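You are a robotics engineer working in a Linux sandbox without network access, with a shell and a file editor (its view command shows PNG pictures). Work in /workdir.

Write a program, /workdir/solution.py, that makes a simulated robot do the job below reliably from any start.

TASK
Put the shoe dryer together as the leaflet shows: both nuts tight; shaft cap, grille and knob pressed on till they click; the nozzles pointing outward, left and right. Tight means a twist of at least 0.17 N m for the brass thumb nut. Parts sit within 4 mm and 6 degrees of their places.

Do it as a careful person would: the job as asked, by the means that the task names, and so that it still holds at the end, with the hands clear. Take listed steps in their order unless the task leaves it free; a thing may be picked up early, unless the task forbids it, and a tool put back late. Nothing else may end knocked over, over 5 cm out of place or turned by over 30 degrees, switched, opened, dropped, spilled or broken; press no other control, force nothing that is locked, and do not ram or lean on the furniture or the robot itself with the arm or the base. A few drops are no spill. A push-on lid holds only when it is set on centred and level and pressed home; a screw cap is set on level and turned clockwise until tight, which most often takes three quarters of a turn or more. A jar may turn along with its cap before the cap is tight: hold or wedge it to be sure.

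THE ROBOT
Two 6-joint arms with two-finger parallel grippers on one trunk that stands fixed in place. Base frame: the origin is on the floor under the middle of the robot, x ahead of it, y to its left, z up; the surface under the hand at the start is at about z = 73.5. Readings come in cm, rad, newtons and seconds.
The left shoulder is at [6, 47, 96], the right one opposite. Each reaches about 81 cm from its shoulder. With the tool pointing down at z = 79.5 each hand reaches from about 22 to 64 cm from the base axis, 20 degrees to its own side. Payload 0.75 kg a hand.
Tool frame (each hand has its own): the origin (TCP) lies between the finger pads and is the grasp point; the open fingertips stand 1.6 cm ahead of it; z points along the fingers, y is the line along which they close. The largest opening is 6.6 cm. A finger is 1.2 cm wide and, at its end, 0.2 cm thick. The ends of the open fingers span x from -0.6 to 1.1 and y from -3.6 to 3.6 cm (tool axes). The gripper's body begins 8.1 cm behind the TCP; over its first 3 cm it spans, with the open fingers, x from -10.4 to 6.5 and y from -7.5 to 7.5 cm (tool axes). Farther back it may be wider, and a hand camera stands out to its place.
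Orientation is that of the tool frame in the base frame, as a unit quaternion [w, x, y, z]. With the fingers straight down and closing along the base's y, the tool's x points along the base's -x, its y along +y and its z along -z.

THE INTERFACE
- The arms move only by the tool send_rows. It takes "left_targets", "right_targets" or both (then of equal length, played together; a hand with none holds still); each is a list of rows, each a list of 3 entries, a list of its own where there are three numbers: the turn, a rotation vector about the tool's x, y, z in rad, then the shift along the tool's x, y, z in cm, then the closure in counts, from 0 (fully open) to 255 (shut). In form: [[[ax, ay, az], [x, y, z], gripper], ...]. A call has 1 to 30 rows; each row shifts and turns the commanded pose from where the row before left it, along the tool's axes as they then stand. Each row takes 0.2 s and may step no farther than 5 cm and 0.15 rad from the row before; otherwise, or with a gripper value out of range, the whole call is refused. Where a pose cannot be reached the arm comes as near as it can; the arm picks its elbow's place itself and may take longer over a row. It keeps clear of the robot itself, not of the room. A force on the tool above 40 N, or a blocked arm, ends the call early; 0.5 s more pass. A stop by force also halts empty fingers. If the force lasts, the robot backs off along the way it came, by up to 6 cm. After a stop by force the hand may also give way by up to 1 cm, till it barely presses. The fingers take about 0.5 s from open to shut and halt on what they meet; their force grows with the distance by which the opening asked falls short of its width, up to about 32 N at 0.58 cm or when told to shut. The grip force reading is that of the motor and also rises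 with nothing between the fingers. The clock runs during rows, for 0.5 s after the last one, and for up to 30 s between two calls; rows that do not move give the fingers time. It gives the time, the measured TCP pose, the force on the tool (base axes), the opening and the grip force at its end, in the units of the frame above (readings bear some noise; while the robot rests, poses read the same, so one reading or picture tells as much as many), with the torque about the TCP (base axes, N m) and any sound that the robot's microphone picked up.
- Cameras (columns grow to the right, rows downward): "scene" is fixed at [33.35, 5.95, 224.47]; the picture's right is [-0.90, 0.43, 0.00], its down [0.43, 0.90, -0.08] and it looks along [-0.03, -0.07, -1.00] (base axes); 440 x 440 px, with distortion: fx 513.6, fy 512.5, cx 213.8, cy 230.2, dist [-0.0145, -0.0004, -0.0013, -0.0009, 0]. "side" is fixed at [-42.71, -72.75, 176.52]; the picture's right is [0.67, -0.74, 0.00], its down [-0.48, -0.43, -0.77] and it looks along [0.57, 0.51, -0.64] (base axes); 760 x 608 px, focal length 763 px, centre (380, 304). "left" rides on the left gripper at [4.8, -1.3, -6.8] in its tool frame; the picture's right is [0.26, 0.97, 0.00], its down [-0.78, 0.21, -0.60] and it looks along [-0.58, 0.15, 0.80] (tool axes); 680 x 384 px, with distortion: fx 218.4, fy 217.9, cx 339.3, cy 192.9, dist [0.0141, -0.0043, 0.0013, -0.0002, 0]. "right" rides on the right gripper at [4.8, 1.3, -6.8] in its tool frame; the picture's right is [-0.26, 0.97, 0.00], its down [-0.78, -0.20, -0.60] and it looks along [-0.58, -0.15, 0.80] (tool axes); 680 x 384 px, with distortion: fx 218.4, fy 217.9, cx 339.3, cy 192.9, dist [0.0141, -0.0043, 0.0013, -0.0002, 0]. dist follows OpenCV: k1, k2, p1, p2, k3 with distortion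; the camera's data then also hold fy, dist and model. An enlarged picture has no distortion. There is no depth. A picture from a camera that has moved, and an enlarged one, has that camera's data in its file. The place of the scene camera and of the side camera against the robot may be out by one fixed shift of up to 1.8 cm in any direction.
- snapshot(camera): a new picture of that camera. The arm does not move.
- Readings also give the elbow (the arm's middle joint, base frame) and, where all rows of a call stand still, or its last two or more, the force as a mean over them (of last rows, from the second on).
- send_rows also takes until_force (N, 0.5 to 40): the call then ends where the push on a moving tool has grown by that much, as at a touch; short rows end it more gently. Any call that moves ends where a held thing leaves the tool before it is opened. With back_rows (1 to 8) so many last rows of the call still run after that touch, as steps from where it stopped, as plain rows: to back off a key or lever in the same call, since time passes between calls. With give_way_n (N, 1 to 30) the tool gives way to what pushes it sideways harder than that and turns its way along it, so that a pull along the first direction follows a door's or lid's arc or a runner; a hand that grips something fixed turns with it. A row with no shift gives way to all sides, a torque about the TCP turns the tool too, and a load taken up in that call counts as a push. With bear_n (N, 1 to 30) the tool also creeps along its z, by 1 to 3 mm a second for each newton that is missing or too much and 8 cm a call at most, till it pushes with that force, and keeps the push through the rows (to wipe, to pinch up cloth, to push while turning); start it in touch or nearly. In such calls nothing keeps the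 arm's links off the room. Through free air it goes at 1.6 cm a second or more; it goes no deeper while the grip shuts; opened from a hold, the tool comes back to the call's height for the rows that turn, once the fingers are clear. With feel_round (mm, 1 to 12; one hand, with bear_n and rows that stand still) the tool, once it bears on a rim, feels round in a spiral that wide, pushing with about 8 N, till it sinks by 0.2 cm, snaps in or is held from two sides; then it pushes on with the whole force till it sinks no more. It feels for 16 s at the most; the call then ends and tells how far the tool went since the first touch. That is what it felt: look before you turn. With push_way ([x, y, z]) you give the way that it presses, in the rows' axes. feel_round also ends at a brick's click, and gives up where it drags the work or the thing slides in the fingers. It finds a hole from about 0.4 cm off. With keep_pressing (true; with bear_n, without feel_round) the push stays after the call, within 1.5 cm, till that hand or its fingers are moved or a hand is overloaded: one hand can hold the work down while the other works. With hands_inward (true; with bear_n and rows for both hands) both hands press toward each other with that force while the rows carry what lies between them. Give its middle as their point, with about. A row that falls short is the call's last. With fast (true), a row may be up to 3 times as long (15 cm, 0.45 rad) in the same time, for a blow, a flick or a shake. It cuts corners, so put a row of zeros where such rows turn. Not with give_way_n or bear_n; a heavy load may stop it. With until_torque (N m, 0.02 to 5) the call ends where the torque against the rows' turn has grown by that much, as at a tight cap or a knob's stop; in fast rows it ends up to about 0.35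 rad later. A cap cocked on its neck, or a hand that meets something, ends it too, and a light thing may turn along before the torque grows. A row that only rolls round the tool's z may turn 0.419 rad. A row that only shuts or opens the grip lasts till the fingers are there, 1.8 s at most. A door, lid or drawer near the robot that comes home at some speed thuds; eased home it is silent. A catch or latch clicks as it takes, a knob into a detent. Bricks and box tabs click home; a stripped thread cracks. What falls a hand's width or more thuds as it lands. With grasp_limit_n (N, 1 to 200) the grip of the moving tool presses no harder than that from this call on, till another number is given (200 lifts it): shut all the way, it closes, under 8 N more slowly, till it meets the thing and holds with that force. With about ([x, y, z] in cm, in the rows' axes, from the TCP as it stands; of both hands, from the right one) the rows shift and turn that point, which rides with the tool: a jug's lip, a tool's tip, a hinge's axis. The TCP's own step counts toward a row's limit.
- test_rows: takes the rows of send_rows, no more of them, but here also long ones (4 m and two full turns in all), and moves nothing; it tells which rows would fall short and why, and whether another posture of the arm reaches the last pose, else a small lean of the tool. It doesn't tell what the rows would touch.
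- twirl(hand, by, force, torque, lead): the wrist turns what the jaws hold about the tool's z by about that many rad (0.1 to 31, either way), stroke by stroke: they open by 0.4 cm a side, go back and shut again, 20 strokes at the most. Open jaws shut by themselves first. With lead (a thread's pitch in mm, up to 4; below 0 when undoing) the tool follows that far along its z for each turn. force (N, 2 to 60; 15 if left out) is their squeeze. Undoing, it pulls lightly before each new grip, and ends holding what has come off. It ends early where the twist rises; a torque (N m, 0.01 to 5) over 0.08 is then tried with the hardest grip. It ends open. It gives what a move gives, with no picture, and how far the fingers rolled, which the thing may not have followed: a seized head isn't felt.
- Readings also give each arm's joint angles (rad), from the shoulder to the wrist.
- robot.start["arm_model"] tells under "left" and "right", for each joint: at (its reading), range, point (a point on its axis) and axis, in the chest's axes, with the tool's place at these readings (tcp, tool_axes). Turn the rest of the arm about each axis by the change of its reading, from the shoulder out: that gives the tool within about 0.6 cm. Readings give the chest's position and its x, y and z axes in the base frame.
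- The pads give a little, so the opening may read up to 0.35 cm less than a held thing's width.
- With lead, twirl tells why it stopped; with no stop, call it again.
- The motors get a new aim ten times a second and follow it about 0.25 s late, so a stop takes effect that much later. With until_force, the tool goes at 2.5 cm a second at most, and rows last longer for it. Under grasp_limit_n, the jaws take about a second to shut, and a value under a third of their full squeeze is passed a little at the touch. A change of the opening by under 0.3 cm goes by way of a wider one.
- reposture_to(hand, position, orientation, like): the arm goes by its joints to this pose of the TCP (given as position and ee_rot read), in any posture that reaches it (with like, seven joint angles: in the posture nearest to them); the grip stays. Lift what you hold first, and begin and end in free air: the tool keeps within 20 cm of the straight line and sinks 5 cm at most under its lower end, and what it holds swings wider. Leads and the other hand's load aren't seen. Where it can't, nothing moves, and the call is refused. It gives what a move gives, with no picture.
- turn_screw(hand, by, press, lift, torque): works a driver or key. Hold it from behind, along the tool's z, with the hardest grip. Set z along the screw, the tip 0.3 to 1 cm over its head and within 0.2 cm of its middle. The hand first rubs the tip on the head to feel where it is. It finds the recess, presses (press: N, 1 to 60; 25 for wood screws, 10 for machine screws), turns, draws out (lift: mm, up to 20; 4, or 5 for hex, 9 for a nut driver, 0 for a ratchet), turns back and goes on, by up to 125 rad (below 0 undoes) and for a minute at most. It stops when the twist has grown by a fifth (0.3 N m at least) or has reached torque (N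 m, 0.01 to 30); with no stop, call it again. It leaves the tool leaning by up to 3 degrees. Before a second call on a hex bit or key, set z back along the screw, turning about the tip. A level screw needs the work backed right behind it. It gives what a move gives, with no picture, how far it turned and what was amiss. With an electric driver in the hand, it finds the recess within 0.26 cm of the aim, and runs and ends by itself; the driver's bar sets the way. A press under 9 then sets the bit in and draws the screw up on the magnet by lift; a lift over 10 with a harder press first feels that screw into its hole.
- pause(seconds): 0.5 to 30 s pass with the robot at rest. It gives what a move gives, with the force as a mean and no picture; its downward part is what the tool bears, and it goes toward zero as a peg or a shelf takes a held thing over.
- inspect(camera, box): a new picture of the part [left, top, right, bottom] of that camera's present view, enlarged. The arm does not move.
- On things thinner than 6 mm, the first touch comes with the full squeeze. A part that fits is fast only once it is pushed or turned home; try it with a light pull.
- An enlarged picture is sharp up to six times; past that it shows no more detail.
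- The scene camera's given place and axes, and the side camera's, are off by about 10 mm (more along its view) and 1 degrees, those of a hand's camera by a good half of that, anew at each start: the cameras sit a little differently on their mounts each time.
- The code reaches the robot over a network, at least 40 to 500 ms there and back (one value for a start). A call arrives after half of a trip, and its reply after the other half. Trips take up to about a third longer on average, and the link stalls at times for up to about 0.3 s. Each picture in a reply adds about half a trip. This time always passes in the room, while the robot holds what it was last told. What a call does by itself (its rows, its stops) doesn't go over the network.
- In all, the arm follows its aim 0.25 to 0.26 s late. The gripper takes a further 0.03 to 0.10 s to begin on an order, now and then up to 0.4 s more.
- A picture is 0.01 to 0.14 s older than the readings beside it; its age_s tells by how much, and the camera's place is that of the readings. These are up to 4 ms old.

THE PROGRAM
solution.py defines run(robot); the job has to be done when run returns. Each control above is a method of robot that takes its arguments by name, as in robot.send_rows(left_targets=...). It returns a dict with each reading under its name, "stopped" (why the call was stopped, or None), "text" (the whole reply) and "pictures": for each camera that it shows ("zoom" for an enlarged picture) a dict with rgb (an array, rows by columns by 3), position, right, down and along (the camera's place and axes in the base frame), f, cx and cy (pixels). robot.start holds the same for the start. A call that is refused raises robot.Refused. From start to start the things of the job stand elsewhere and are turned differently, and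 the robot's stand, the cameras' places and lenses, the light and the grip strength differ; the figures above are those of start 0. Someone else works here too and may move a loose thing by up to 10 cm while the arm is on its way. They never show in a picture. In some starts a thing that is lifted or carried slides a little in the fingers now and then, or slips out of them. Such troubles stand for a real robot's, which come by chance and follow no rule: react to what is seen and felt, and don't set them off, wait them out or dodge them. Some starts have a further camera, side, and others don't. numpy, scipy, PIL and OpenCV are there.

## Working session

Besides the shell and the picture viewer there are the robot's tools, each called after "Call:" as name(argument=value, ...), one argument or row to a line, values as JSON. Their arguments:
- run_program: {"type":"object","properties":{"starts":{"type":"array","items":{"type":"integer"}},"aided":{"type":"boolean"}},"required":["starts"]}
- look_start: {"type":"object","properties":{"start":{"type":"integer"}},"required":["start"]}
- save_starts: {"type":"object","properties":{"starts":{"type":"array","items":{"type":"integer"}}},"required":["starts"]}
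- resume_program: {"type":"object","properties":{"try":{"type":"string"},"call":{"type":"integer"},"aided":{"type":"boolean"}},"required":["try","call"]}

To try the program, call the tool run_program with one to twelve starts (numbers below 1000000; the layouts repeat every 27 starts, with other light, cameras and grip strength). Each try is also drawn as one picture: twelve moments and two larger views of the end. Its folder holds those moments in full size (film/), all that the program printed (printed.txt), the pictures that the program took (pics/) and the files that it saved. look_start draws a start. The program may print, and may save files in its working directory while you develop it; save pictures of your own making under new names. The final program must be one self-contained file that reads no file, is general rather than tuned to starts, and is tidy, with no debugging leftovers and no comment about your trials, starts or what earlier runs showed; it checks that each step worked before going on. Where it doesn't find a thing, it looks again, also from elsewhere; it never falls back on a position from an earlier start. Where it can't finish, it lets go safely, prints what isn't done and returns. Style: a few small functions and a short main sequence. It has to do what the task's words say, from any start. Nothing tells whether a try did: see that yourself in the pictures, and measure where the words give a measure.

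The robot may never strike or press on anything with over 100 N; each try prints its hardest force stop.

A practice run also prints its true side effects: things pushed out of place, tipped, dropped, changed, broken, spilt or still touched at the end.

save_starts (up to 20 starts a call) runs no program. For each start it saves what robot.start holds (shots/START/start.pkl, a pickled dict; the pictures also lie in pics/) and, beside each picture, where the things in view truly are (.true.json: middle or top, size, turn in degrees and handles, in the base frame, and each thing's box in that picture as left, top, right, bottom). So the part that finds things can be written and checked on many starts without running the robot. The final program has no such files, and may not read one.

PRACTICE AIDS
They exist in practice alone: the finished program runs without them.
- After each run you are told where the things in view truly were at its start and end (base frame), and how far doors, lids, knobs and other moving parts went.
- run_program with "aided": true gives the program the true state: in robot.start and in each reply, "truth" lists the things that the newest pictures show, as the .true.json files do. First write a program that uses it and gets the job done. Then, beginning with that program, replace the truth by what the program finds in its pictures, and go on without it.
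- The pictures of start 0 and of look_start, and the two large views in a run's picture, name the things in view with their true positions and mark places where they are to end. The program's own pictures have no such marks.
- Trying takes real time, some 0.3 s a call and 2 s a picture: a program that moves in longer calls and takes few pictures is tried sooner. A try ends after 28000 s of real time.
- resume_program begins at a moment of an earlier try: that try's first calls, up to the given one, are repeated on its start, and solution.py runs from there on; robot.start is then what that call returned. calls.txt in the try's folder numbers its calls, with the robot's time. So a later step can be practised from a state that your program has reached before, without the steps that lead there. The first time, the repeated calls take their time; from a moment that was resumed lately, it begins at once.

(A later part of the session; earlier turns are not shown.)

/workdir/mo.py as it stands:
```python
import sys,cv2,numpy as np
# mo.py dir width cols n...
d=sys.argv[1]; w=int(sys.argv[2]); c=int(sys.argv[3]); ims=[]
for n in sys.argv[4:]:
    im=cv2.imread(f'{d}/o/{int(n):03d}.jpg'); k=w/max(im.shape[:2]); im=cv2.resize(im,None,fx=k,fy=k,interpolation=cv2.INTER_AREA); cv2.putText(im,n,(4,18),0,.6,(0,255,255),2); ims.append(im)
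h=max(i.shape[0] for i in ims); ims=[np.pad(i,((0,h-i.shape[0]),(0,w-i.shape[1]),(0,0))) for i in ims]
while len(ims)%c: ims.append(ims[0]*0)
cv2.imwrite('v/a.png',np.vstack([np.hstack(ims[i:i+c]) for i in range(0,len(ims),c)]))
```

View /workdir/runs/022_start27/film.png

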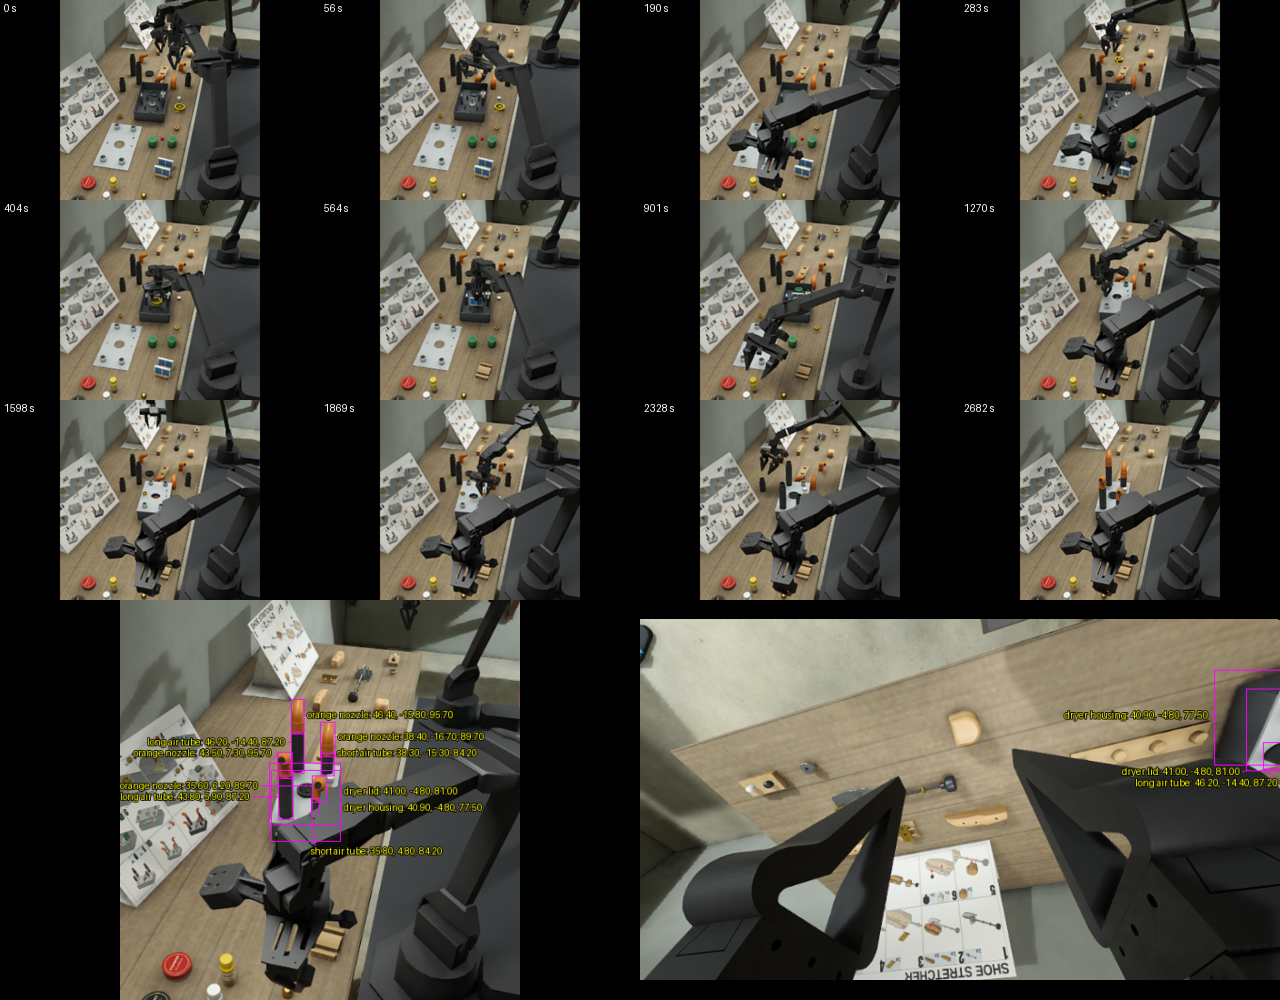

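```bash
cd /workdir; awk '/== done cap/{f=1} f' runs/022_start47/log.txt | cut -c1-150 | head -150
```

```text
== done cap call 157 cpu 71 wall 465
MOVE filter left True 4.5 [31.71 41.55 78.95] [-0.11  0.04 -0.99] [34.56 -2.65 74.1 ]
  travel right [ 24. -66. 106.] risk 1.2 34
  travel left [32.16 41.38 83.8 ] risk 0.6 18
  track filter 0.79 106 [-0.49  0.3  -0.01] [ 0.17 -0.05  0.56]
     [o038]
  track filter 0.74 125 [ 0.06 -0.01 -0.06] [ 0.1  -0.06 -0.1 ]
     [o039]
   ease 1.39 left 0.05 [1.8 0.4 1.9] None
  at pick [ 0.05 -0.01  0.  ]
  hold 0.75 47 0.72 [-0.09  0.05 -0.1  -0.44 -2.3   0.35]
     [o040]
  travel left [33.94 -2.62 84.84] risk 0.9 25
  housing 0.78 354 [ 0.11 -0.03  0.04] [-0.12 -0.11 -0.28]
     [o041]
  hold 0.77 46 0.71 [-0.03  0.03 -0.03 -0.47 -0.25 -0.08]
     [o042]
  seat 0.78 353 [ 0.02 -0.03  0.06] load off [ 0.11  0.2   5.48  0.7  -0.19 -0.26]
     [o043]
  hold 0.77 46 0.71 [-0.02 -0.   -0.03 -0.05 -0.24  0.  ]
     [o044]
  seat 0.83 241 [ 0.01 -0.02  0.03] load off [-0.14 -0.06  3.75 -0.18  0.42  0.33]
     [o045]
      0 [-0.14 -0.06] 0.75 [-0.4 -1.6  1.4] [ 0.18 -0.42 -0.33]
      1 [-0.23  0.06] 0.29 [0.1 0.4 1.5] [-0.17 -0.52 -0.24]
      2 [-0.17  0.11] 0.01 [-1.3  2.   0.3] [-0.29 -0.51 -0.25]
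      3 [-0.01  0.05] -0.04 [-0.3  0.9  1.3] [-0.18 -0.28 -0.12]
      4 [-0.01 -0.  ] -0.14 [-0.8  0.4  1. ] [-0.07 -0.28 -0.  ]
      5 [ 0.03 -0.05] -0.21 [-1.1  0.6  2.2] [ 0.05 -0.18  0.01]
      6 [ 0.07 -0.11] -0.22 [ 1.3 -1.5  3.5] [ 0.17 -0.07  0.02]
      7 [ 0.09 -0.13] -0.25 [-0.1 -2.6  8.8] [0.17 0.16 0.13]
      8 [-0.19 -0.08] -0.64 [ 0.2 -4.4  7.2] [0.13 0.04 0.47]
   ease 2.67 left 2.44 [-1.9  4.3 -0.3] stopped in row 3 (left hand): the force 
   press 6 [-0.45  0.08  2.12] [ 2.1 -4.8  2.2] [0.09 0.78 0.42 0.12 1.56 0.02]
   press 8 [-0.46  0.08  2.11] [-1.   0.5  3. ] [ 0.05  1.07  0.38 -0.    0.83  0.03]
   press 10 [-0.65  0.17  1.87] [ 1.7 -5.1  6.7] [ 0.01  1.61  0.46  0.05  1.32 -0.01]
  hold 0.67 42 0.72 [-0.26  0.08 -0.07 -0.88  1.73  0.63]
     [o046]
   in [-0.91  0.1   1.9 ]
  housing 0.69 446 [ 0.05  0.   -0.03] [-0.14  0.   -0.14]
     [o047]
  track filter 0.49 130 [ 0.92 -0.19 -0.8 ] [-0.44 -0.67 -0.04]
     [o048]
  FINAL filter False [-0.07 -0.07  1.12 -1.07 -1.61 -1.35]
Trouble: the filter does not sit right
  travel left [ 24.  66. 106.] risk 1.2 34
  housing 0.66 913 [-0.04 -0.    0.01] [-0.01 -0.01  0.  ]
     [o049]
  found lid 0.56 [46.21 33.   73.48] 1.0
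  found long tube 0.64 [ 72.8  -23.88  73.5 ] 1.0
  found long tube 0.61 [ 64.44 -36.64  73.5 ] 1.0
  found nozzle 0.7 [ 62.88 -22.01  73.47] 1.0
  found nozzle 0.66 [ 50.91 -36.35  73.44] 1.0
  found nozzle 0.65 [ 40.34 -45.27  73.45] 1.0
  found nozzle 0.63 [ 43.58 -18.1   73.49] 1.0
  found short tube 0.67 [ 26.41 -18.49  73.5 ] 1.0
  found short tube 0.62 [56.79 -6.72 73.5 ] 1.0
  found filter 0.65 [29.38 37.7  74.1 ] 1.0
  found pot 0.68 [29.78 19.94 73.5 ] 1.0
  found pot 0.6 [58.56  8.27 73.5 ] 1.0
  found grille 0.59 [ 33.95 -35.51  73.5 ] 1.0
  found nut 0.81 [55.92 -0.34 73.5 ] 1.0
  found nut 0.66 [ 31.37 -27.28  73.5 ] 1.0
  found knob 0.58 [ 58.73 -34.77  73.5 ] 1.0
     [o050]
MOVE filter right True 3.8 [34.84 -2.75 80.13] [ 0.03 -0.02 -1.  ] [34.61 -2.7  74.1 ]
  travel right [34.75 -2.68 84.63] risk 1.1 31
  track filter 0.49 153 [-2.09  0.05  0.58] [-1.62 -1.45  0.37]
     [o051]
  track filter 0.46 158 [1.51 0.08 0.12] [ 1.41 -3.7  -0.07]
     [o052]
  track filter 0.51 161 [-1.    0.01 -0.68] [-0.66 -2.11 -0.26]
     [o053]
  track filter 0.51 137 [-0.41 -0.02  0.43] [-1.38 -0.48 -0.71]
     [o054]
   ease 1.88 left 0.66 [0.7 1.8 1.4] None
   ease 0.66 left 0.09 [0.3 1.1 1.1] None
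  at pick [ 0.07 -0.04  0.02]
  hold 0.25 61 0.69 [ 0.05 -0.08  0.05  0.14  0.39  0.32]
     [o055]
  travel right [35.07 -2.76 85.  ] risk 50.3 9
  housing 0.64 351 [-0.14 -0.08  0.05] [0.03 0.26 0.21]
     [o056]
  hold 0.41 64 0.69 [ -2.13  -0.02  -0.89   0.83 -12.9    2.32]
     [o057]
  seat 0.63 350 [-0.01  0.02  0.08] load off [  2.32   0.24   7.44  -0.67 -13.21  -2.37]
     [o058]
  hold 0.38 66 0.69 [ 0.48 -0.02  0.37  0.53  3.75 -0.4 ]
     [o059]
  seat 0.62 277 [-0.06 -0.06  0.02] load off [-0.78  0.08  3.57  0.01  4.24  0.93]
     [o060]
      0 [-0.78  0.08] 0.57 [-4.8 -4.9  2. ] [-0.01 -4.24 -0.93]
      1 [-0.7   0.27] 0.55 [-5.1 -2.7  4.9] [-0.22 -3.9  -0.68]
      2 [-0.64  0.51] 0.37 [-4.1  1.3  8.6] [-0.35 -3.09 -0.79]
      3 [-0.92  0.39] -0.15 [-6.4  4.1  8.9] [-0.15 -3.09 -1.17]
      4 [-0.89  0.33] -0.31 [-10.    6.    9.6] [-0.03 -2.64 -1.19]
      5 [-0.72  0.26] -0.27 [-10.7   4.8  10.6] [ 0.07 -2.17 -1.31]
      6 [-0.47  0.3 ] -0.21 [-12.6   2.8  10.4] [-0.01 -1.49 -0.96]
      7 [-0.23  0.2 ] -0.16 [-10.1   6.8  10.3] [-0.   -0.8  -0.85]
      8 [-0.02 -0.04] -0.13 [-8.8  7.7  8.6] [-0.11 -0.45 -0.85]
      9 [ 0.1 -0.1] -0.08 [-8.4  7.4  9.5] [ 0.01 -0.34 -0.86]
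      10 [ 0.27 -0.13] -0.05 [-8.2  6.2  9.4] [-0.07  0.01 -0.28]
      11 [ 0.36 -0.19] 0.04 [-8.5  5.6 10.7] [-0.06  0.23 -0.17]
      12 [ 0.85 -0.46] 0.06 [-7.   3.2  5.2] [0.21 0.79 0.27]
      13 [ 0.89 -0.42] 0.09 [-7.2  0.3  6.4] [0.15 0.9  1.08]
      14 [ 0.88 -0.36] 0.07 [-1.5  1.1  2.7] [0.28 1.12 1.3 ]
      15 [ 0.73 -0.18] -0.05 [1.8 2.5 1.9] [0.15 1.35 1.19]
      16 [ 0.13 -0.15] -0.46 [3.1 4.7 2.6] [0.34 1.12 0.82]
   ease 2.84 left 2.54 [-0.8 -0.1 -0.4] stopped in row 3 (right hand): the force
   ease 2.54 left 2.43 [ 1.5  1.6 -0.7] stopped in row 2 (right hand): the force
   press 6 [-0.23  0.1   1.89] [-0.1  2.9  3.6] [-0.28  0.48 -0.3  -0.2   1.68 -0.15]
   press 8 [-0.24  0.15  1.85] [-0.2  1.9  3.8] [-0.25  0.66 -0.2   0.09  1.41 -0.17]
   press 10 [-0.3   0.25  1.69] [-0.1  2.   4.9] [-0.25  1.   -0.23  0.1   1.74 -0.29]
  hold 0.33 75 0.73 [ -1.79   0.05   0.2   -1.25 -20.19  -1.51]
     [o061]
   in [1.45 0.23 1.24]
  housing 0.63 474 [ 0.05 -0.05  0.  ] [ 0.01 -0.05  0.26]
     [o062]
  track filter 0.48 157 [-0.11  0.07  0.67] [ 0.07 -1.65 -1.71]
     [o063]
  FINAL filter False [  0.29   0.26   1.73   0.98 -22.95  -1.89]
Trouble: the filter does not sit right
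  travel right [ 24. -66. 106.] risk 1.1 31
  housing 0.67 909 [-0.   -0.07  0.01] [-0.   -0.    0.07]
     [o064]
  found lid 0.56 [46.23 32.99 73.48] 1.0
  found long tube 0.64 [ 72.8 -23.9  73.5] 1.0
  found long tube 0.61 [ 64.43 -36.65  73.5 ] 1.0
  found nozzle 0.7 [ 62.87 -22.03  73.47] 1.0
  found nozzle 0.66 [ 40.33 -45.29  73.45] 1.0
  found nozzle 0.66 [ 50.91 -36.36  73.45] 1.0
  found nozzle 0.62 [ 43.55 -18.13  73.49] 1.0
  found short tube 0.67 [ 26.41 -18.49  73.5 ] 1.0
  found short tube 0.62 [56.8  -6.74 73.5 ] 1.0
  found filter 0.65 [29.41 37.69 74.1 ] 1.0
  found pot 0.68 [29.8  19.94 73.5 ] 1.0
  found pot 0.6 [58.57  8.25 73.5 ] 1.0
  found grille 0.59 [ 33.94 -35.52  73.5 ] 1.0
  found nut 0.81 [55.93 -0.36 73.5 ] 1.0
  found nut 0.66 [ 31.37 -27.28  73.5 ] 1.0
  found knob 0.58 [ 58.73 -34.78  73.5 ] 1.0
     [o065]
MOVE filter right True 7.0 [34.19 -2.56 80.68] [ 0.5  -0.   -0.87] [34.63 -2.77 74.1 ]
  travel right [32.25 -2.56 85.04] risk 1.2 36
  track filter 0.61 152 [-0.32  0.28  0.31] [ 2.62 -0.89  2.6 ]
     [o066]
  track filter 0.55 215 [ 0.25  0.08 -0.09] [ 0.39 -0.67  0.27]
     [o067]
   ease 1.87 left 0.11 [-1.2 -5.1  1.8] None
  at pick [ 0.07 -0.09  0.03]
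```

```bash
cd /workdir; cat src/b_models.py; cat src/e_arm.py
```

```text
# ---------------------------------------------------------------- the parts (cm, origin under the middle)

FEET, RIM, DECK, SPIGOT = 0.2, 6.0, 6.4, 2.0
RINGS = [(9.2, 0), (-9.2, 0)]
GUIDES = [(4.2, 0), (-4.2, 0)]
STUDS = [(0, 5.6), (0, -5.6)]
TIMER = (5.2, -5.2)
SPIGOTS = [(10.2, 4.0), (-10.2, 4.0), (10.2, -4.0), (-10.2, -4.0)]
PEGS = [(x, 0) for x in (-10.65, -3.55, 3.55, 10.65)]
MARKS = {"housing": block(1.49, 1.28, 0.4, 5.12, 1, 0.3).at((5.22, -5.3, 0)),
         "lid": circle(0.435, 0.4, -1).at((*TIMER, 0)), "nut": circle(0.32, 1.56, -1, 30)}
PLATFORM = solid((-20, 17.5), (-61, 61), (76.8, 84.2)) + rod(9, 84.2, 100).at((6, 47, 0), (6, -47, 0))


def at_height(spots, z):
    return [(x, y, z) for x, y in spots]


def pin(radius, low, high, face, shade):
    return rod(radius, low, high - 0.2, shade) + circle(face, high, 1)


def box_shape():
    """The outside of the housing."""
    shape = rectangle(13.35, 7.45, 0.1, -1, 0.9, 0.5) + solid((-13.2, 13.2), (-7.2, 7.2), (0, 0.4))
    for k in (-1, 1):
        shape += solid((-13.0, 13.0), (k * 7.1, k * 7.5), (0.2, 5.85))
        shape += solid((k * 13.1, k * 13.5), (-7.0, 7.0), (0.2, 5.85))
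    return shape


def pins_shape():
    """The studs and the timer's shaft."""
    return (pin(0.24, RIM, 7.85, 0.21, 0).at(*at_height(STUDS, 0))
            + pin(0.295, 5.2, 7.3, 0.21, -1).at((*TIMER, 0)))


def inside_shape():
    """What the open housing shows."""
    corners = [(0.79, 2.72), (0.79, 3.59), (-0.79, 3.59), (-0.79, 2.72), (-0.49, 2.72), (-0.49, 3.31),
               (0.49, 3.31), (0.49, 2.72), (0.79, 2.72)]
    guide = path(at_height(corners, 3.4), 1) + solid((-0.75, 0.75), (3.35, 3.55), (0.4, 3.3))
    return (bead(rectangle(13.3, 7.28, 5.8, 0, 0.65, 0.4), 0.16)
            + ring(2.09, 2.41, 1.5).at(*at_height(RINGS, 0))
            + guide.at(*[(x, y, 0, a) for x, y in GUIDES for a in (0, math.pi)])
            + circle(2.04, 1.53, 1) + pin(0.29, 1.7, 4.75, 0.19, -1)
            + (rod(0.79, 0.4, RIM, -1, 0.4) + circle(0.79, RIM)).at(*at_height(STUDS, 0))
            + MARKS["housing"])


def lid_shape():
    spigot = (rod(1.3, 0.4, 2.15) + cone(1.3, 2.15, 1.19, 2.6) + ring(0.98, 1.19, 2.6) + circle(1.3, 0.4, -1))
    return (solid((-13.5, 13.5), (-7.5, 7.5), (0, 0.4)) + rectangle(13.5, 7.5, 0.4, 1, 0, 0.4)
            + circle(2.37, 0.4, -1) + circle(0.36, 0.4, -1).at(*at_height(STUDS, 0))
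            + MARKS["lid"] + spigot.at(*at_height(SPIGOTS, 0)))


def filter_shape():
    frame = path([(0.2, -0.4, 0.79), (2.8, -0.4, 0.79), (2.8, -0.4, 4.36), (0.2, -0.4, 4.36), (0.2, -0.4, 0.79)], -1)
    return block(3.2, 0.4, 0, 4.8, 1) + frame.at((0, 0, 0), (-3, 0, 0)).at((0, 0, 0, 0), (0, 0, 0, math.pi))


def grille_shape():
    rings = sum((circle(r, 1.17) for r in (2.19, 1.8, 1.59, 1.2, 0.99, 0.6)), Shape())
    return rod(2.8, 0.28, 1.17) + circle(2.8, 0.28) + circle(2.8, 1.17) + rod(2.3, 0, 0.28) + rings


def tube_shape(height):
    shoulder = height - SPIGOT
    return (rod(1.7, 0, shoulder - 0.04, -1) + circle(1.71, 0, -1) + circle(1.68, shoulder - 0.04)
            + rod(1.3, shoulder, height - 0.3) + circle(1.14, height) + circle(1.03, height, -1))


def nozzle_shape():
    pipe, mouth = horn([(-0.03, 2.4, 1.74), (0.275, 4.1, 1.59), (1.125, 5.165, 1.484),
                        (2.67, 5.93, 1.287), (4.21, 6.455, 1.036)])
    opening = circle(0.87, 0.03, -1, 40) + circle(0.98, 0.03, 0, 40)
    return pipe + opening.moved(mouth) + rod(1.72, 0, 2.4) + circle(1.72, 0)


SHAPES = {
    "housing": box_shape() + pins_shape() + inside_shape(),
    "closed housing": box_shape() + pins_shape() + lid_shape().at((0, 0, RIM)),
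    "lid": lid_shape(),
    "fan": (Shape(hulls=rod(2.7, 0, 2.2).hulls) + ring(2.09, 2.7, 2.2) + ring(0.35, 0.7, 2.2)
            + circle(2.68, 0) + circle(2.7, 2.0, 1)),
    "cap": (rod(0.7, 0, 1.2, 0, 0.1) + circle(0.7, 0, 0, 40) + circle(0.7, 1.2, 0, 40)
            + cone(0.7, 1.2, 0.37, 1.5) + circle(0.37, 1.5, 1, 30)),
    "filter": filter_shape(),
    "pot": rod(2.0, 0, 4.0) + circle(1.99, 0.05) + bead(circle(1.8, 3.97), 0.2) + Shape(hulls=rod(1.85, 4, 4.2).hulls),
    "nut": (rod(1.19, 0.66, 1.56, 0, 0.1) + circle(1.19, 0.66, 0, 50) + circle(1.17, 1.56, 0, 70) + MARKS["nut"]
            + Shape(hulls=rod(0.55, 0, 0.66).hulls)),
    "grille": grille_shape(),
    "knob": rod(1.2, 0, 1.35, 0, 0.1) + circle(1.19, 0, 0, 50) + circle(1.14, 1.46, 1, 70),
    "long tube": tube_shape(14.2),
    "short tube": tube_shape(8.2),
    "nozzle": nozzle_shape(),
    "rack": block(12.6, 2.4, 0, 0.8, 1, 0.4) + (rod(1.1, 0.8, 2.0) + circle(1.1, 2.0)).at(*at_height(PEGS, 0)),
    "stand": block(2.7, 3.8, 0, 2.4),
}


def finger_edges(width):
    """The fingers' outline as the hand camera sees it, in the tool frame."""
    shape = Shape()
    for k in (-1, 1):
        corners = [(1.49, 1.58, -1.5), (0.89, 0.15, 1.6), (0.89, 0, 1.6), (-0.12, 0, 1.6), (-2.09, 0.56, -4)]
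        shape += path([(x, k * (width / 2 + y), z) for x, y, z in corners], -k, 0.12)
    return shape


FINGER = np.array([(1.6, -0.15, 0.9, 0, 0.2), (-1.5, -1.25, 1.5, 0.1, 1.6),
                   (-5.5, -2.9, 3.1, 0.2, 3.1), (-8.1, -3, 3, 0.2, 3.1)])
PALM = [((-3, 3), (-8.2, 8.2), (-11, -8)), ((-11, -3), (-2.9, 2.9), (-14.5, -9.6)),
        ((3, 6.7), (-2.7, 2.7), (-11, -6.5)), ((-3.8, 3.8), (-3.8, 3.8), (-24, -11))]
PALM_HULLS = [solid(*spans).hulls[0] for spans in PALM]


def finger_hulls(width, margin=0.0):
    return [Hull(np.array([(x, k * (width / 2 + y), z + margin) for z, x0, x1, y0, y1 in FINGER
                           for x in (x0 - margin, x1 + margin) for y in (y0 - margin, y1 + margin)])) for k in (-1, 1)]


@functools.cache
def hand_points(width):
    """Points on the skin of the hand, in the tool frame; the fingers come first."""
    points = []
    for z in (1.6, 1.1, 0.5, -0.2, -1, -2, -3.2, -4.5, -6):
        x0, x1, y0, y1 = (np.interp(-z, -FINGER[:, 0], column) for column in FINGER.T[1:])
        points += [(x, k * (width / 2 + y), z) for x in np.linspace(x0, x1, 3) for y in (y0, y1) for k in (-1, 1)]
    for spans in PALM:
        grid = itertools.product(*[np.linspace(a, b, 2 + int((b - a) / 2.8)) for a, b in spans])
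        points += [p for p in grid if any(v in span for v, span in zip(p, spans))]
    return np.array(points)


# ---------------------------------------------------------------- moving and looking

OPEN = 6.6
STIFFNESS = np.array([300, 320, 170, 65, 65, 65]) * 100
STRIDE = np.array([3.5, 3.5, 4, 4, 4, 5.5]) * DEG


class Trouble(Exception):
    """A step that did not work out; lost is a thing whose place is no longer known."""

    def __init__(self, text, lost=None):
        super().__init__(text)
        self.lost = lost


def closure_for(width):
    return round(255 * float(np.clip(1 - width / OPEN, 0, 1)))


def steps_between(a, b, size):
    count = max(1, math.ceil(np.max(np.abs(b - a) / size)))
    return [a + (b - a) * k / count for k in range(1, count + 1)]


def line(start, end, spacing):
    step = offset(end, start)
    count = max(1, math.ceil(norm(step[:3]) / spacing), math.ceil(norm(step[3:]) / 0.1))
    return [nudged(start, step * k / count, start[:3, 3]) for k in range(1, count + 1)]


def zoom_box(view, middle, radius):
    """The part of a view that holds a ball, or None where enlarging gains little."""
    half = max(radius * view.f / max(view.local(middle)[2], 1), view.size[1] / 12) * view.size / view.size[1]
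    if half[1] > 0.4 * view.size[1]:
        return None
    at = np.clip(view.pixels(middle), half, view.size - 1 - half)
    return [int(v) for v in np.round(np.r_[at - half, at + half])]


class Arm:
    """One arm. Poses given to it and by it are true ones; joint angles are as read."""

    def __init__(self, robot, side, calibration):
        self.robot, self.side, self.calibration = robot, side, calibration
        self.chain, self.lens = calibration.chains[side], robot.start["pictures"][side]
        self.lag, self.stiction = np.zeros(6), np.array([0.13, 1.2, 0.3, 0.15, 0.22, 0.15]) * DEG
        self.closure, self.load, self.held, self.snapped = 0, None, None, False
        self.note(robot.start)

    def note(self, reply):
        self.reply = reply
        self.q = self.chain.joints(read_pose(reply, self.side))
        self.width = reply[self.side + "_grip_width"]
        self.force = np.array(reply[self.side + "_contact_force"])
        self.snapped |= bool(re.search("heard:.*(snap|click)", reply["text"]))
        if self.load:
            self.load.T = self.tool() @ self.held

    def tool(self, q=None):
        q = self.q if q is None else q
        return self.chain.tool(q + self.calibration.errors(self.side, q))

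    def joints_for(self, T):
        q = self.chain.joints(T)
        return q - self.calibration.errors(self.side, q)

    def send(self, aims, **options):
        """Send the commanded poses that follow the present one as rows."""
        rows, last = [], self.chain.tool(self.q + self.lag)
        for aim in aims:
            for T in line(last, aim, 4.5):
                step, last = inv(last) @ T, T
                rows.append([turn_of(step[:3, :3]).tolist(), step[:3, 3].tolist(), self.closure])
        for k in range(0, len(rows), 30):
            if self.play_rows(rows[k:k + 30], **options):
                break
        return self.reply["stopped"]

    def play_rows(self, rows, **options):
        self.note(self.robot.send_rows(**{self.side + "_targets": rows}, **options))
        if self.load and self.width < 0.7 * GRIPS[self.load.kind].width - 0.4:
            thing, self.load, self.lag = self.load, None, np.zeros(6)
            raise Trouble(f"the {thing.kind} is not in the fingers", thing)
        return self.reply["stopped"]

    def spin(self, angle, **options):
        """Turn the last joint alone."""
        count = math.ceil(abs(angle) / 0.4) or 1
        return self.play_rows([[[0, 0, angle / count], [0, 0, 0], self.closure]] * count, **options)

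    def play(self, q):
        """How far each joint's aim has to lead before friction lets it follow."""
        lever = norm(self.chain.links(q)[1][:2] - self.chain.shoulder[:2])
        return self.stiction * (1, 0.23 + 0.0154 * lever, 1, 1, 1, 1)

    def follow(self, path, **options):
        """Go through these joint angles, leading each joint by its play."""
        lag, last, run, aims = self.lag, self.q, np.zeros(6), [self.chain.tool(self.q + self.lag)]
        for q in path:
            run, play = np.where(run * (q - last) >= 0, run, 0) + q - last, self.play(q)
            lag = lag.clip(-play, play)
            lag = lag + (np.sign(run) * play - lag) * np.clip(abs(run) / (0.12 * DEG) - 0.3, 0, 1)
            aims.append(self.chain.tool(q + lag))
            last = q
        stopped = self.send(aims[1:], **options)
        if stopped:
            way = unit(aims[-1][:3, 3] - aims[-2][:3, 3])
            here = self.chain.tool(self.q)[:3, 3]
            aim = min(aims[1:], key=lambda T: norm(T[:3, 3] - here))
            self.lag = self.chain.joints(shifted(aim, way * (way @ (here - aim[:3, 3])))) - self.q
        else:
            reversed_ = (abs(run) > 1.5 * DEG) & (self.lag * np.sign(run) < -0.6 * play)
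            self.stiction += 0.15 * reversed_ * np.clip((last - self.q) * np.sign(run), -self.stiction, 0.5 * DEG)
            self.lag = np.where(abs(run) > DEG, lag, np.clip(last + lag - self.q, -play, play))
        return stopped

    def lead(self, change):
        """Change the joints' aims by this much."""
        aim = self.q + self.lag + change
        self.send([self.chain.tool(aim)])
        self.lag = aim - self.q

    def nudge(self, step, pivot):
        self.lead(self.joints_for(nudged(self.tool(), step, pivot)) - self.joints_for(self.tool()))

    def bear(self, force, point):
        """One step toward bearing on a point of the tool with this force and no other."""
        self.lead(0.7 * self.chain.levers(self.q, point) @ (self.force - force) / STIFFNESS)

    def relax(self):
        self.lead(-self.lag)

    def glide(self, T, spacing=2.0, **options):
        return self.follow([self.joints_for(P) for P in line(self.tool(), T, spacing)], **options)

    def swing(self, T):
        return self.follow(steps_between(self.q, self.joints_for(T), STRIDE))

    def ease(self, T, force):
        """Go straight to T unless something holds the tool back; tell how far is left."""
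        for _ in range(4):
            before = norm((T - self.tool())[:3, 3])
            stopped = self.glide(T, 0.5, until_force=force)
            left = norm((T - self.tool())[:3, 3])
            print("   ease", round(before, 2), "left", round(left, 2), self.force, str(stopped)[:40])  #dbg
            if left < 0.2 or stopped and before - left < 0.25:
                break
        return left

    def grip(self, width):
        self.closure = closure_for(width)
        self.play_rows([[[0, 0, 0], [0, 0, 0], self.closure]] * 2)

    def hulls(self):
        """Solids that stand for the hand and the arm."""
        elbow, wrist, _ = self.chain.links(self.q)
        hulls = [hull.moved(self.tool()) for hull in finger_hulls(self.width, 0.5) + PALM_HULLS]
        for a, b in ((self.chain.shoulder, elbow), (elbow, wrist)):
            hulls += rod(5, -4, norm(b - a) + 4).moved(pose(a, between(UP, b - a))).hulls
        return hulls

    def camera(self):
        return self.calibration.camera(self.side, self.q)

    def look(self, middle=None, radius=None, kind=View):
        """The hand camera's whole view, or the enlarged part round a ball."""
        height, width = self.lens["rgb"].shape[:2]
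        box = None if middle is None else zoom_box(Lens(self.lens, self.camera()), middle, radius)
        picture = self.robot.inspect(camera=self.side, box=box or [0, 0, width, height])["pictures"]["zoom"]
        return kind(picture, self.camera(), [hull.moved(self.tool()) for hull in finger_hulls(self.width, 0.1)])

    def find_fingers(self):
        """Measure how the camera sits on the hand."""
        for radius, reach, depths in ((99, 1.5, np.arange(-3, 4) * 0.5), (3.5, 0.2, [0])):
            shape, tool = finger_edges(self.width), self.tool()
            view = self.look(carry(tool, (0, 0, 1)), radius)
            view.blockers = []
            fits = [locate(shape, [view], shifted(tool, d * view.camera[:3, 2]), doubt(0.6, 0.8), reach) for d in depths]
            fit = refine(shape, [view], max(fits, key=lambda f: f.score).T, tool, doubt(0.6, 0.8))
            print(self.side, "fingers", round(fit.score, 2), offset(fit.T, tool, (0, 0, 1.6))[:3])  #dbg
            if fit.score < 0.66:
                return False
            self.calibration.see_fingers(self.side, view, fit)
        return True
```

```bash
cd /workdir; rm -f v/a.png; python mo.py runs/022_start47 660 2 44 45 46 47 48 51; cat src/g_plan.py; cat src/i_cell.py
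```

```text
# ---------------------------------------------------------------- planning grips

Grip = collections.namedtuple("Grip", "width heights depth floor aside", defaults=[0.38])
GRIPS = {  # what is pinched: its width, the heights to pinch at, how far out on the pads, the tips' lowest height
    "fan": Grip(5.4, [1.0], 0.9, 0.2),
    "cap": Grip(1.4, [0.75], 1.15, 0.25),
    "filter": Grip(0.8, [4.1], 0.8, 3.0),
    "pot": Grip(4.0, [2.9], 0.6, 1.5),
    "lid": Grip(5.1, [0.2], 1.45, 0.0),
    "nut": Grip(2.38, [1.1], 0.85, 0.25, 0.3),
    "grille": Grip(5.6, [0.75], 1.25, 0.38),
    "knob": Grip(2.4, [0.8], 1.1, 0.25),
    "long tube": Grip(3.4, [10.3, 8.0, 5.0, 11.6], 0.6, 1.0),
    "short tube": Grip(3.4, [4.6, 2.6, 5.6], 0.6, 0.8),
    "nozzle": Grip(3.44, [1.6, 2.5], 0.7, 0.25),
}
SPOUT = (1.9, 0, 5.6)
WALL = Grip(0.4, [5.0], 0.6, 3.0)
ROUND = ("fan", "cap", "pot", "nut", "grille", "knob", "long tube", "short tube")
TIPPY = {"filter": 15, "nozzle": 3}
SNAPPING = ("cap", "grille", "knob")
DOWNWARD = about_y(math.pi)


class Thing:
    """A thing on the bench; slot is where it has been fitted, fast whether it clicked or is tight."""

    def __init__(self, kind, T):
        self.kind, self.shape, self.T, self.slot, self.fast = kind, SHAPES[kind], T, None, False

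    def hulls(self, T=None):
        return [hull.moved(self.T if T is None else T) for hull in self.shape.hulls]

    def middle(self):
        return carry(self.T, self.shape.middle)


class Terrain:
    """A height map of the bench, widened by growing margins, and tool poses that led to trouble."""

    CELL, LOW, SIZE = 0.2, np.array([-4, -95]), np.array([520, 950])
    MARGINS = (0, 0.2, 0.4, 0.8, 1.2, 1.8, 2.6, 3.6)

    def __init__(self, ground, hulls, failed=()):
        top, self.failed = ground.copy(), failed
        for hull in hulls:
            (i0, j0), (i1, j1) = self.cells(hull.corners.min(0)), self.cells(hull.corners.max(0)) + 1
            xy = self.LOW + self.CELL * (np.stack(np.mgrid[i0:i1, j0:j1], -1) + 0.5)
            planes = hull.planes[hull.planes[:, 2] > 0.05]
            roof = (-(xy @ planes[:, :2].T + planes[:, 3] - 0.1 * norm(planes[:, :2], axis=1)) / planes[:, 2]).min(-1)
            covered = np.zeros(roof.shape, np.uint8)
            cv2.fillConvexPoly(covered, cv2.convexHull((self.cells(hull.corners) - (i0, j0))[:, ::-1].astype(np.int32)), 1)
            np.maximum(top[i0:i1, j0:j1], np.minimum(roof, hull.corners[:, 2].max()) * covered, out=top[i0:i1, j0:j1])
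        self.levels = [top]
        for k in range(1, round(self.MARGINS[-1] / self.CELL) + 1):
            top = cv2.dilate(top, cv2.getStructuringElement(cv2.MORPH_CROSS if k % 2 else cv2.MORPH_RECT, (3, 3)))
            if round(k * self.CELL, 1) in self.MARGINS:
                self.levels.append(top)

    @classmethod
    def cells(cls, points):
        return np.clip(((points[..., :2] - cls.LOW) / cls.CELL).astype(int), 0, cls.SIZE - 1)

    def clearance(self, points):
        """The level room round each set of points; below zero where one lies in something."""
        index, z = self.cells(points) @ (self.SIZE[1], 1), points[..., 2]
        room = np.full(points.shape[:-2], -1.0)
        for margin, level in zip(self.MARGINS, self.levels):
            room[(z > level.take(index)).all(-1)] = margin
        return room


def carry_all(poses, points):
    return points @ np.swapaxes(poses[..., :3, :3], -1, -2) + poses[..., None, :3, 3]


def opening(kind, slack=None):
    return min(OPEN, GRIPS[kind].width + (slack or (0.7 if kind == "filter" else 1.1)))


def pinch(grip, place, yaw, lean):
    """The tool's pose whose pads meet at place, leaning about the line along which they close."""
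    T = pose(place, about_z(yaw) @ about_y(lean) @ DOWNWARD) @ pose((-grip.aside, 0, -grip.depth))
    return shifted(T, UP * max(0, grip.floor - carry(T, hand_points(grip.width)[:12])[:, 2].min()))


@functools.cache
def grips_of(kind):
    """Tool poses in the thing's frame: one row for each way to hold it, one column for each
    turn of the thing that makes no difference."""
    grip, shape = GRIPS[kind], SHAPES[kind]
    leans = np.array([0, 7, 15, 22, 30, 37, 44, 50, 57, 65, 75, 90]) * DEG
    places, yaws, turns = [(0, 0, z) for z in grip.heights], [0], range(0, 360, 12)
    if kind == "nozzle":
        yaws, turns = np.arange(0, 360, 15) * DEG, [0]
    elif kind == "filter":
        turns = [0, 180]
    elif kind == "lid":
        places, yaws, turns = [(0, k * 4.93, grip.heights[0]) for k in (-1, 1)], [0, math.pi], [0]
    stances = list(itertools.product(places, yaws)) + [(SPOUT, yaw) for yaw in (0, math.pi) if kind == "nozzle"]
    grips = [pinch(grip, place, yaw, lean) for place, yaw in stances for lean in np.r_[leans, -leans[1:]]]
    skin = np.r_[hand_points(opening(kind, 1.8))[:48], hand_points(grip.width + 0.3)[48:]]
    if kind != "lid":
        grips = [G for G in grips if min(hull.gap(carry(G, skin)).min() for hull in shape.hulls) > 0.15]
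    return np.array([[flat(0, 0, 0, a * DEG) @ G for a in turns] for G in grips])


def rests_of(kind, upright):
    """Attitudes in which a thing can be set down."""
    turns = [flat(0, 0, 0, a * DEG) for a in (range(0, 360, 45) if kind in ("nozzle", "filter", "lid") else [0])]
    downs = FALLEN[kind][:2] if kind == "nozzle" and not upright else []
    return turns + [T @ pose(axes=between(np.array(down), -UP)) for T in turns for down in downs]


def backed(T, distance):
    return T @ pose((0, 0, -distance))


def crowding(tools, terrain, width):
    """A cost for the hand's nearness to things; infinite where it is blocked, or its way out is."""
    skin = hand_points(width)
    points = carry_all(tools, np.r_[skin, skin[skin[:, 2] < -14][::2] - (0, 0, 6)])
    points[..., 24:, 2] -= 0.4
    room = terrain.clearance(points)
    return np.where(room < 0.2, np.inf, 1.5 / (room + 0.1).clip(0.1))


def efforts(chain, tools, terrain, width):
    """What it costs to go to these tool poses; infinite where they are out of reach or blocked."""
    cost = chain.strain(tools) + 2.5 * (1 + tools[..., 2, 2]).clip(0) ** 0.5
    some = np.isfinite(cost)
    near = tools[some]
    cost[some] += 0.4 * (chain.strain(near + pose(3 * UP) - np.eye(4)).clip(0, 9) + chain.strain(backed(near, 5)).clip(0, 9))
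    if terrain is not None:
        cost[some] += np.where(terrain.clearance(chain.forearm(near)) < 2.6, np.inf, crowding(near, terrain, width))
        for T in terrain.failed:
            unlike = ((near - T) ** 2)[:, :3, :3].sum((1, 2))
            cost[some] += 3 * np.exp(-unlike / 0.3) * (norm((near - T)[:, :3, 3], axis=1) < 7)
    return cost


def best_turns(chain, kind, T, terrain, extra=0):
    """For each grip of a thing at T: its least cost and the tool's pose for that."""
    grips = grips_of(kind)
    tools = T @ grips
    cost = efforts(chain, tools, terrain, opening(kind)) + extra + 3 * (kind == "nozzle") * (grips[..., 2, 3] > 4.5)
    return cost.min(1), tools[np.arange(len(tools)), cost.argmin(1)]


# ---------------------------------------------------------------- looking round and getting about

def mosaic(robot, name):
    """A fixed camera's view at three times its size, put together from enlarged parts."""
    height, width = robot.start["pictures"][name]["rgb"].shape[:2]
    w, h = width // 3 + 2, height // 3 + 2
    tiles = [robot.inspect(camera=name, box=[u, v, u + w, v + h])["pictures"]["zoom"]
             for u in (0, (width - w) // 2, width - w) for v in (0, (height - h) // 2, height - h)]
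    whole = dict(tiles[0], rgb=np.zeros((3 * height, 3 * width, 3), np.uint8), f=3 * robot.start["pictures"][name]["f"])
    whole["cx"], whole["cy"] = (tiles[0][c] * whole["f"] / tiles[0]["f"] for c in ("cx", "cy"))
    for tile in tiles:
        k = whole["f"] / tile["f"]
        place = np.array([[k, 0, whole["cx"] - k * tile["cx"]], [0, k, whole["cy"] - k * tile["cy"]]])
        cv2.warpAffine(tile["rgb"], place, (3 * width, 3 * height), whole["rgb"], cv2.INTER_LINEAR, cv2.BORDER_TRANSPARENT)
    return whole


def gazes(target, distances):
    """Tool poses that point at a place from above."""
    return np.array([pose(target, about_z(way * DEG) @ about_y(lean * DEG) @ about_z(spin * DEG) @ DOWNWARD) @ pose((0, 0, -far))
                     for far in distances for lean in (0, 15, 30, 45) for way in range(0, 360 if lean else 1, 30)
                     for spin in range(0, 360, 30)])


class Cell:
    """The robot at its bench."""

    def __init__(self, robot):
        self.robot, self.calibration = robot, Calibration(robot.start)
        self.arms = {side: Arm(robot, side, self.calibration) for side in SIDES}
        self.bench, self.busy, self.edge = Bench(self.calibration.chains), None, None

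    def rest_pose(self, arm):
        return pose((24, math.copysign(66, arm.chain.shoulder[1]), 106), DOWNWARD)

    def use(self, side):
        """Hand out one arm, with the other out of its way; with no side, both are."""
        if self.busy not in (None, side):
            self.travel(self.arms[self.busy], self.rest_pose(self.arms[self.busy]))
        self.busy = side
        return self.arms.get(side)

    def rising(self, arm, T, height):
        """Joint angles from T upward, drawn in where the arm's reach ends."""
        path = []
        for rise in np.arange(2, height + 1, 2):
            P = shifted(T, rise * UP)
            wrist = arm.chain.wrist(P)
            most = math.sqrt(max(58.5, norm(arm.chain.wrist(T))) ** 2 - wrist[2] ** 2)
            path.append(arm.joints_for(shifted(P, np.r_[wrist[:2] * min(0, most / norm(wrist[:2]) - 1), 0])))
        return path

    def travel(self, arm, T):
        """Go to T up, across and down, by the roomiest way."""
        terrain = self.bench.terrain(arm.load)
        points = hand_points(round(arm.width, 1))
        if arm.load:
            points = np.r_[points, carry(arm.held, np.r_[arm.load.shape.corners, arm.load.shape.edges[::6, :3]])]

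        def risk(path, spare):
            if not path:
                return 0
            tools = np.array([arm.tool(q) for q in path])
            room = terrain.clearance(carry_all(tools, points) - spare * UP)
            room[terrain.clearance(arm.chain.forearm(tools)) < 2.6] = -1
            return np.where(room < 0, 50, 1 / (room + 0.2) - 0.26).sum() + 0.03 * len(path)

        ups, downs = ([[q] + self.rising(arm, P, h) for h in (0, 4, 8, 12, 18, 24)]
                      for q, P in ((arm.q, arm.tool()), (arm.joints_for(T), T)))
        ups, downs = ([(risk(path[1:], 0), path) for path in paths] for paths in (ups, downs))
        ways = []
        for (up_risk, up), (down_risk, down) in itertools.product(ups, downs):
            across = steps_between(up[-1], down[-1], STRIDE)
            ways.append((up_risk + down_risk + risk(up[-1:] + across, 2.5), up[1:] + across + down[-2::-1]))
        cost, path = min(ways, key=lambda way: way[0])
        print("  travel", arm.side, T[:3, 3], "risk", round(cost, 1), len(path))  #dbg
        stopped = arm.follow(path)
        if stopped:
            raise Trouble(f"the {arm.side} arm was stopped: {stopped}")

    def screened(self, view, *without):
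        """The view, knowing what else stands in it."""
        view.blockers += [hull for thing in self.bench.things if thing not in without for hull in thing.hulls()]
        return view

    def shift_housing(self, T):
        """Take T as the housing's pose; what is fitted goes with it."""
        change = T @ inv(self.bench.housing.T)
        for thing in self.bench.things:
            if thing.slot or thing.kind == "housing":
                thing.T = change @ thing.T

    def landmark(self, view):
        """The shape that the housing shows by now, and the view to see it in."""
        lid = [thing for thing in self.bench.all("lid") if thing.slot]
        return SHAPES["closed housing" if lid else "housing"], self.screened(view, self.bench.housing, *lid)

    def fit_housing(self, view, reaches):
        """The housing's pose in a view, looked for ever farther from where it was."""
        (shape, view), T, fits = self.landmark(view), self.bench.housing.T, []
        for reach in reaches:
            unsure = doubt(0.3 + reach / 3, 0.5 + reach / 2) if view.eye[2] < 150 else doubt((3, 3, 0.05), (0.1, 0.1, 6))
            fits += [locate(shape, [view], T @ flat(0, 0, 0, yaw * DEG), unsure, reach)
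                     for yaw in ([0, -6, 6, -12, 12] if reach > 3 else [0])]
            most = max(fit.count for fit in fits)
            fit = max(fits, key=lambda fit: fit.score * (fit.count > 0.6 * most))
            if fit.score > 0.45:
                break
        print("  housing", round(fit.score, 2), fit.count, offset(fit.T, T)[:3], offset(fit.T, T)[3:] / DEG)  #dbg
        show(view, (shape, fit.T))  #dbg
        return fit

    def sight_housing(self, arm, reaches=(1, 4)):
        """Improve the calibration and the housing's place from the hand camera's view."""
        view = arm.look()
        fit = self.fit_housing(view, reaches)
        if fit.count < 100 or fit.score < 0.2:
            if fit.count > 200 and reaches[0] < 3:
                raise Trouble("the housing is not where it was")
        elif fit.score > 0.32:
            self.calibration.see_housing(arm.side, arm.q, view, fit)
            self.shift_housing(self.calibration.housing())
            arm.note(arm.reply)
            return True
        return False

    def study_housing(self, side, views, reach):
        """Look at the housing in postures that differ widely."""
        arm, tools = self.use(side), gazes(carry(self.bench.housing.T, (0, 0, 4)), (20, 25))
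        cost = efforts(arm.chain, tools + pose(-6 * UP) - np.eye(4), self.bench.terrain(), OPEN) + arm.chain.strain(tools)
        spins = arm.chain.joints(tools)[:, 5]
        cost += 0.5 * abs(spins - arm.q[5])
        for _ in range(views + 3):
            best = cost.argmin()
            self.travel(arm, tools[best])
            cost += 3 * np.exp(-((spins - spins[best]) / 0.9) ** 2)
            if self.sight_housing(arm, [reach]):
                views, reach = views - 1, min(reach, 3)
                if not views:
                    return
        raise Trouble(f"the {side} hand's camera does not find the housing")

    def overview(self):
        """The scene camera's view, with the arms out of it."""
        self.use(None)
        blockers = PLATFORM.hulls + [hull for arm in self.arms.values() for hull in arm.hulls()]
        view = Survey(mosaic(self.robot, "scene"), self.calibration.camera("scene"), blockers)
        view.edge = self.edge = self.edge or view.table_edge()
        view.ghosts = self.bench.ghosts
        view.dump = dict(rgb=view.rgb, f=view.f, cx=view.centre[0], cy=view.centre[1])  #dbg
        return view

    def calibrate(self):
        """Find the housing, and tune the cameras and both arms on it."""
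        for arm in self.arms.values():
            arm.swing(shifted(arm.tool(), 6 * UP))
            arm.swing(self.rest_pose(arm))
            arm.find_fingers()
        view = self.overview()
        T = next(iter(view.take("housing", 1)), None)
        if T is None:
            T = self.search("housing").T
        self.calibration.doubt_housing(0, 0, T)
        view.blockers = []
        self.calibration.see_housing("scene", None, view, refine(SHAPES["housing"], [view], T, T, doubt(1, 1)))
        self.bench.things = [Thing("housing", T)]
        for side in reversed(SIDES):
            self.study_housing(side, 2, 9)

    def take_stock(self):
        """See whether the housing has moved, and find all loose things on the table anew."""
        bench, view = self.bench, self.overview()
        bench.things = [thing for thing in bench.things if thing not in bench.loose() or bench.on_housing(thing)]
        fit = self.fit_housing(view, (2, 12))
        change = offset(fit.T, bench.housing.T)
        if fit.score > 0.2 and (norm(change[:2]) > 0.8 or abs(change[5]) > 2 * DEG):
            self.calibration.doubt_housing(1.0, 2 * DEG, fit.T)
            self.shift_housing(self.calibration.housing())
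        view.claim([hull for thing in bench.things if thing.kind not in ("rack", "stand") for hull in thing.hulls()])
        for kind in list(KINDS)[1:]:
            if bench.missing(kind):
                bench.things += [Thing(kind, T) for T in view.take(kind, bench.missing(kind))]
            if kind == "lid":
                view.claim_backdrop()
        bench.furnish()
        audit(self, view)  #dbg
        view.claim([hull for thing in bench.things for hull in thing.hulls()])
        bench.ground, bench.table = view.clutter(bench.grid)

    def peer(self, place, distances):
        """Bring a hand's camera over a place; tell the arm."""
        tools, terrain = gazes(place, distances) @ pose((distances[0] / 5, 0, 0)), self.bench.terrain()
        costs = {side: efforts(arm.chain, tools + pose(-3 * UP) - np.eye(4), terrain, OPEN) + arm.chain.strain(tools)
                 + 0.5 * (side != self.busy) for side, arm in self.arms.items()}
        side = min(costs, key=lambda side: costs[side].min())
        if costs[side].min() == np.inf:
            raise Trouble("no hand can get a view of the place")
        arm = self.use(side)
        arm.closure = 0
        self.travel(arm, tools[costs[side].argmin()])
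        return arm

    def scan(self, arm, kind, near, level=0.0):
        """Look for one more thing of this kind in the hand camera's view, at a level over the table."""
        view = self.screened(arm.look(kind=Survey), *[t for t in self.bench.things if level and t.kind in ("housing", "lid")])
        view.claim(view.blockers)
        view.edge, view.level, view.ghosts = self.edge, level, self.bench.ghosts
        found = [Thing(kind, T) for T in view.take(kind, 1, near)]
        show(view, *[(t.shape, t.T) for t in found])  #dbg
        self.bench.things += found
        return found

    def search(self, kind):
        """Go over the whole table with the hands' cameras for a thing that the fixed one does not show."""
        for x, y in [(32, 0), (34, 24), (34, 46), (56, 36), (56, 10), (56, -16), (56, -42), (34, -50), (34, -26)]:
            place = np.array([x, y, TABLE])
            for thing in self.scan(self.peer(place, (18, 24, 30)), kind, (place, 24)):
                return thing
        raise Trouble(f"no {kind} is to be seen")
```

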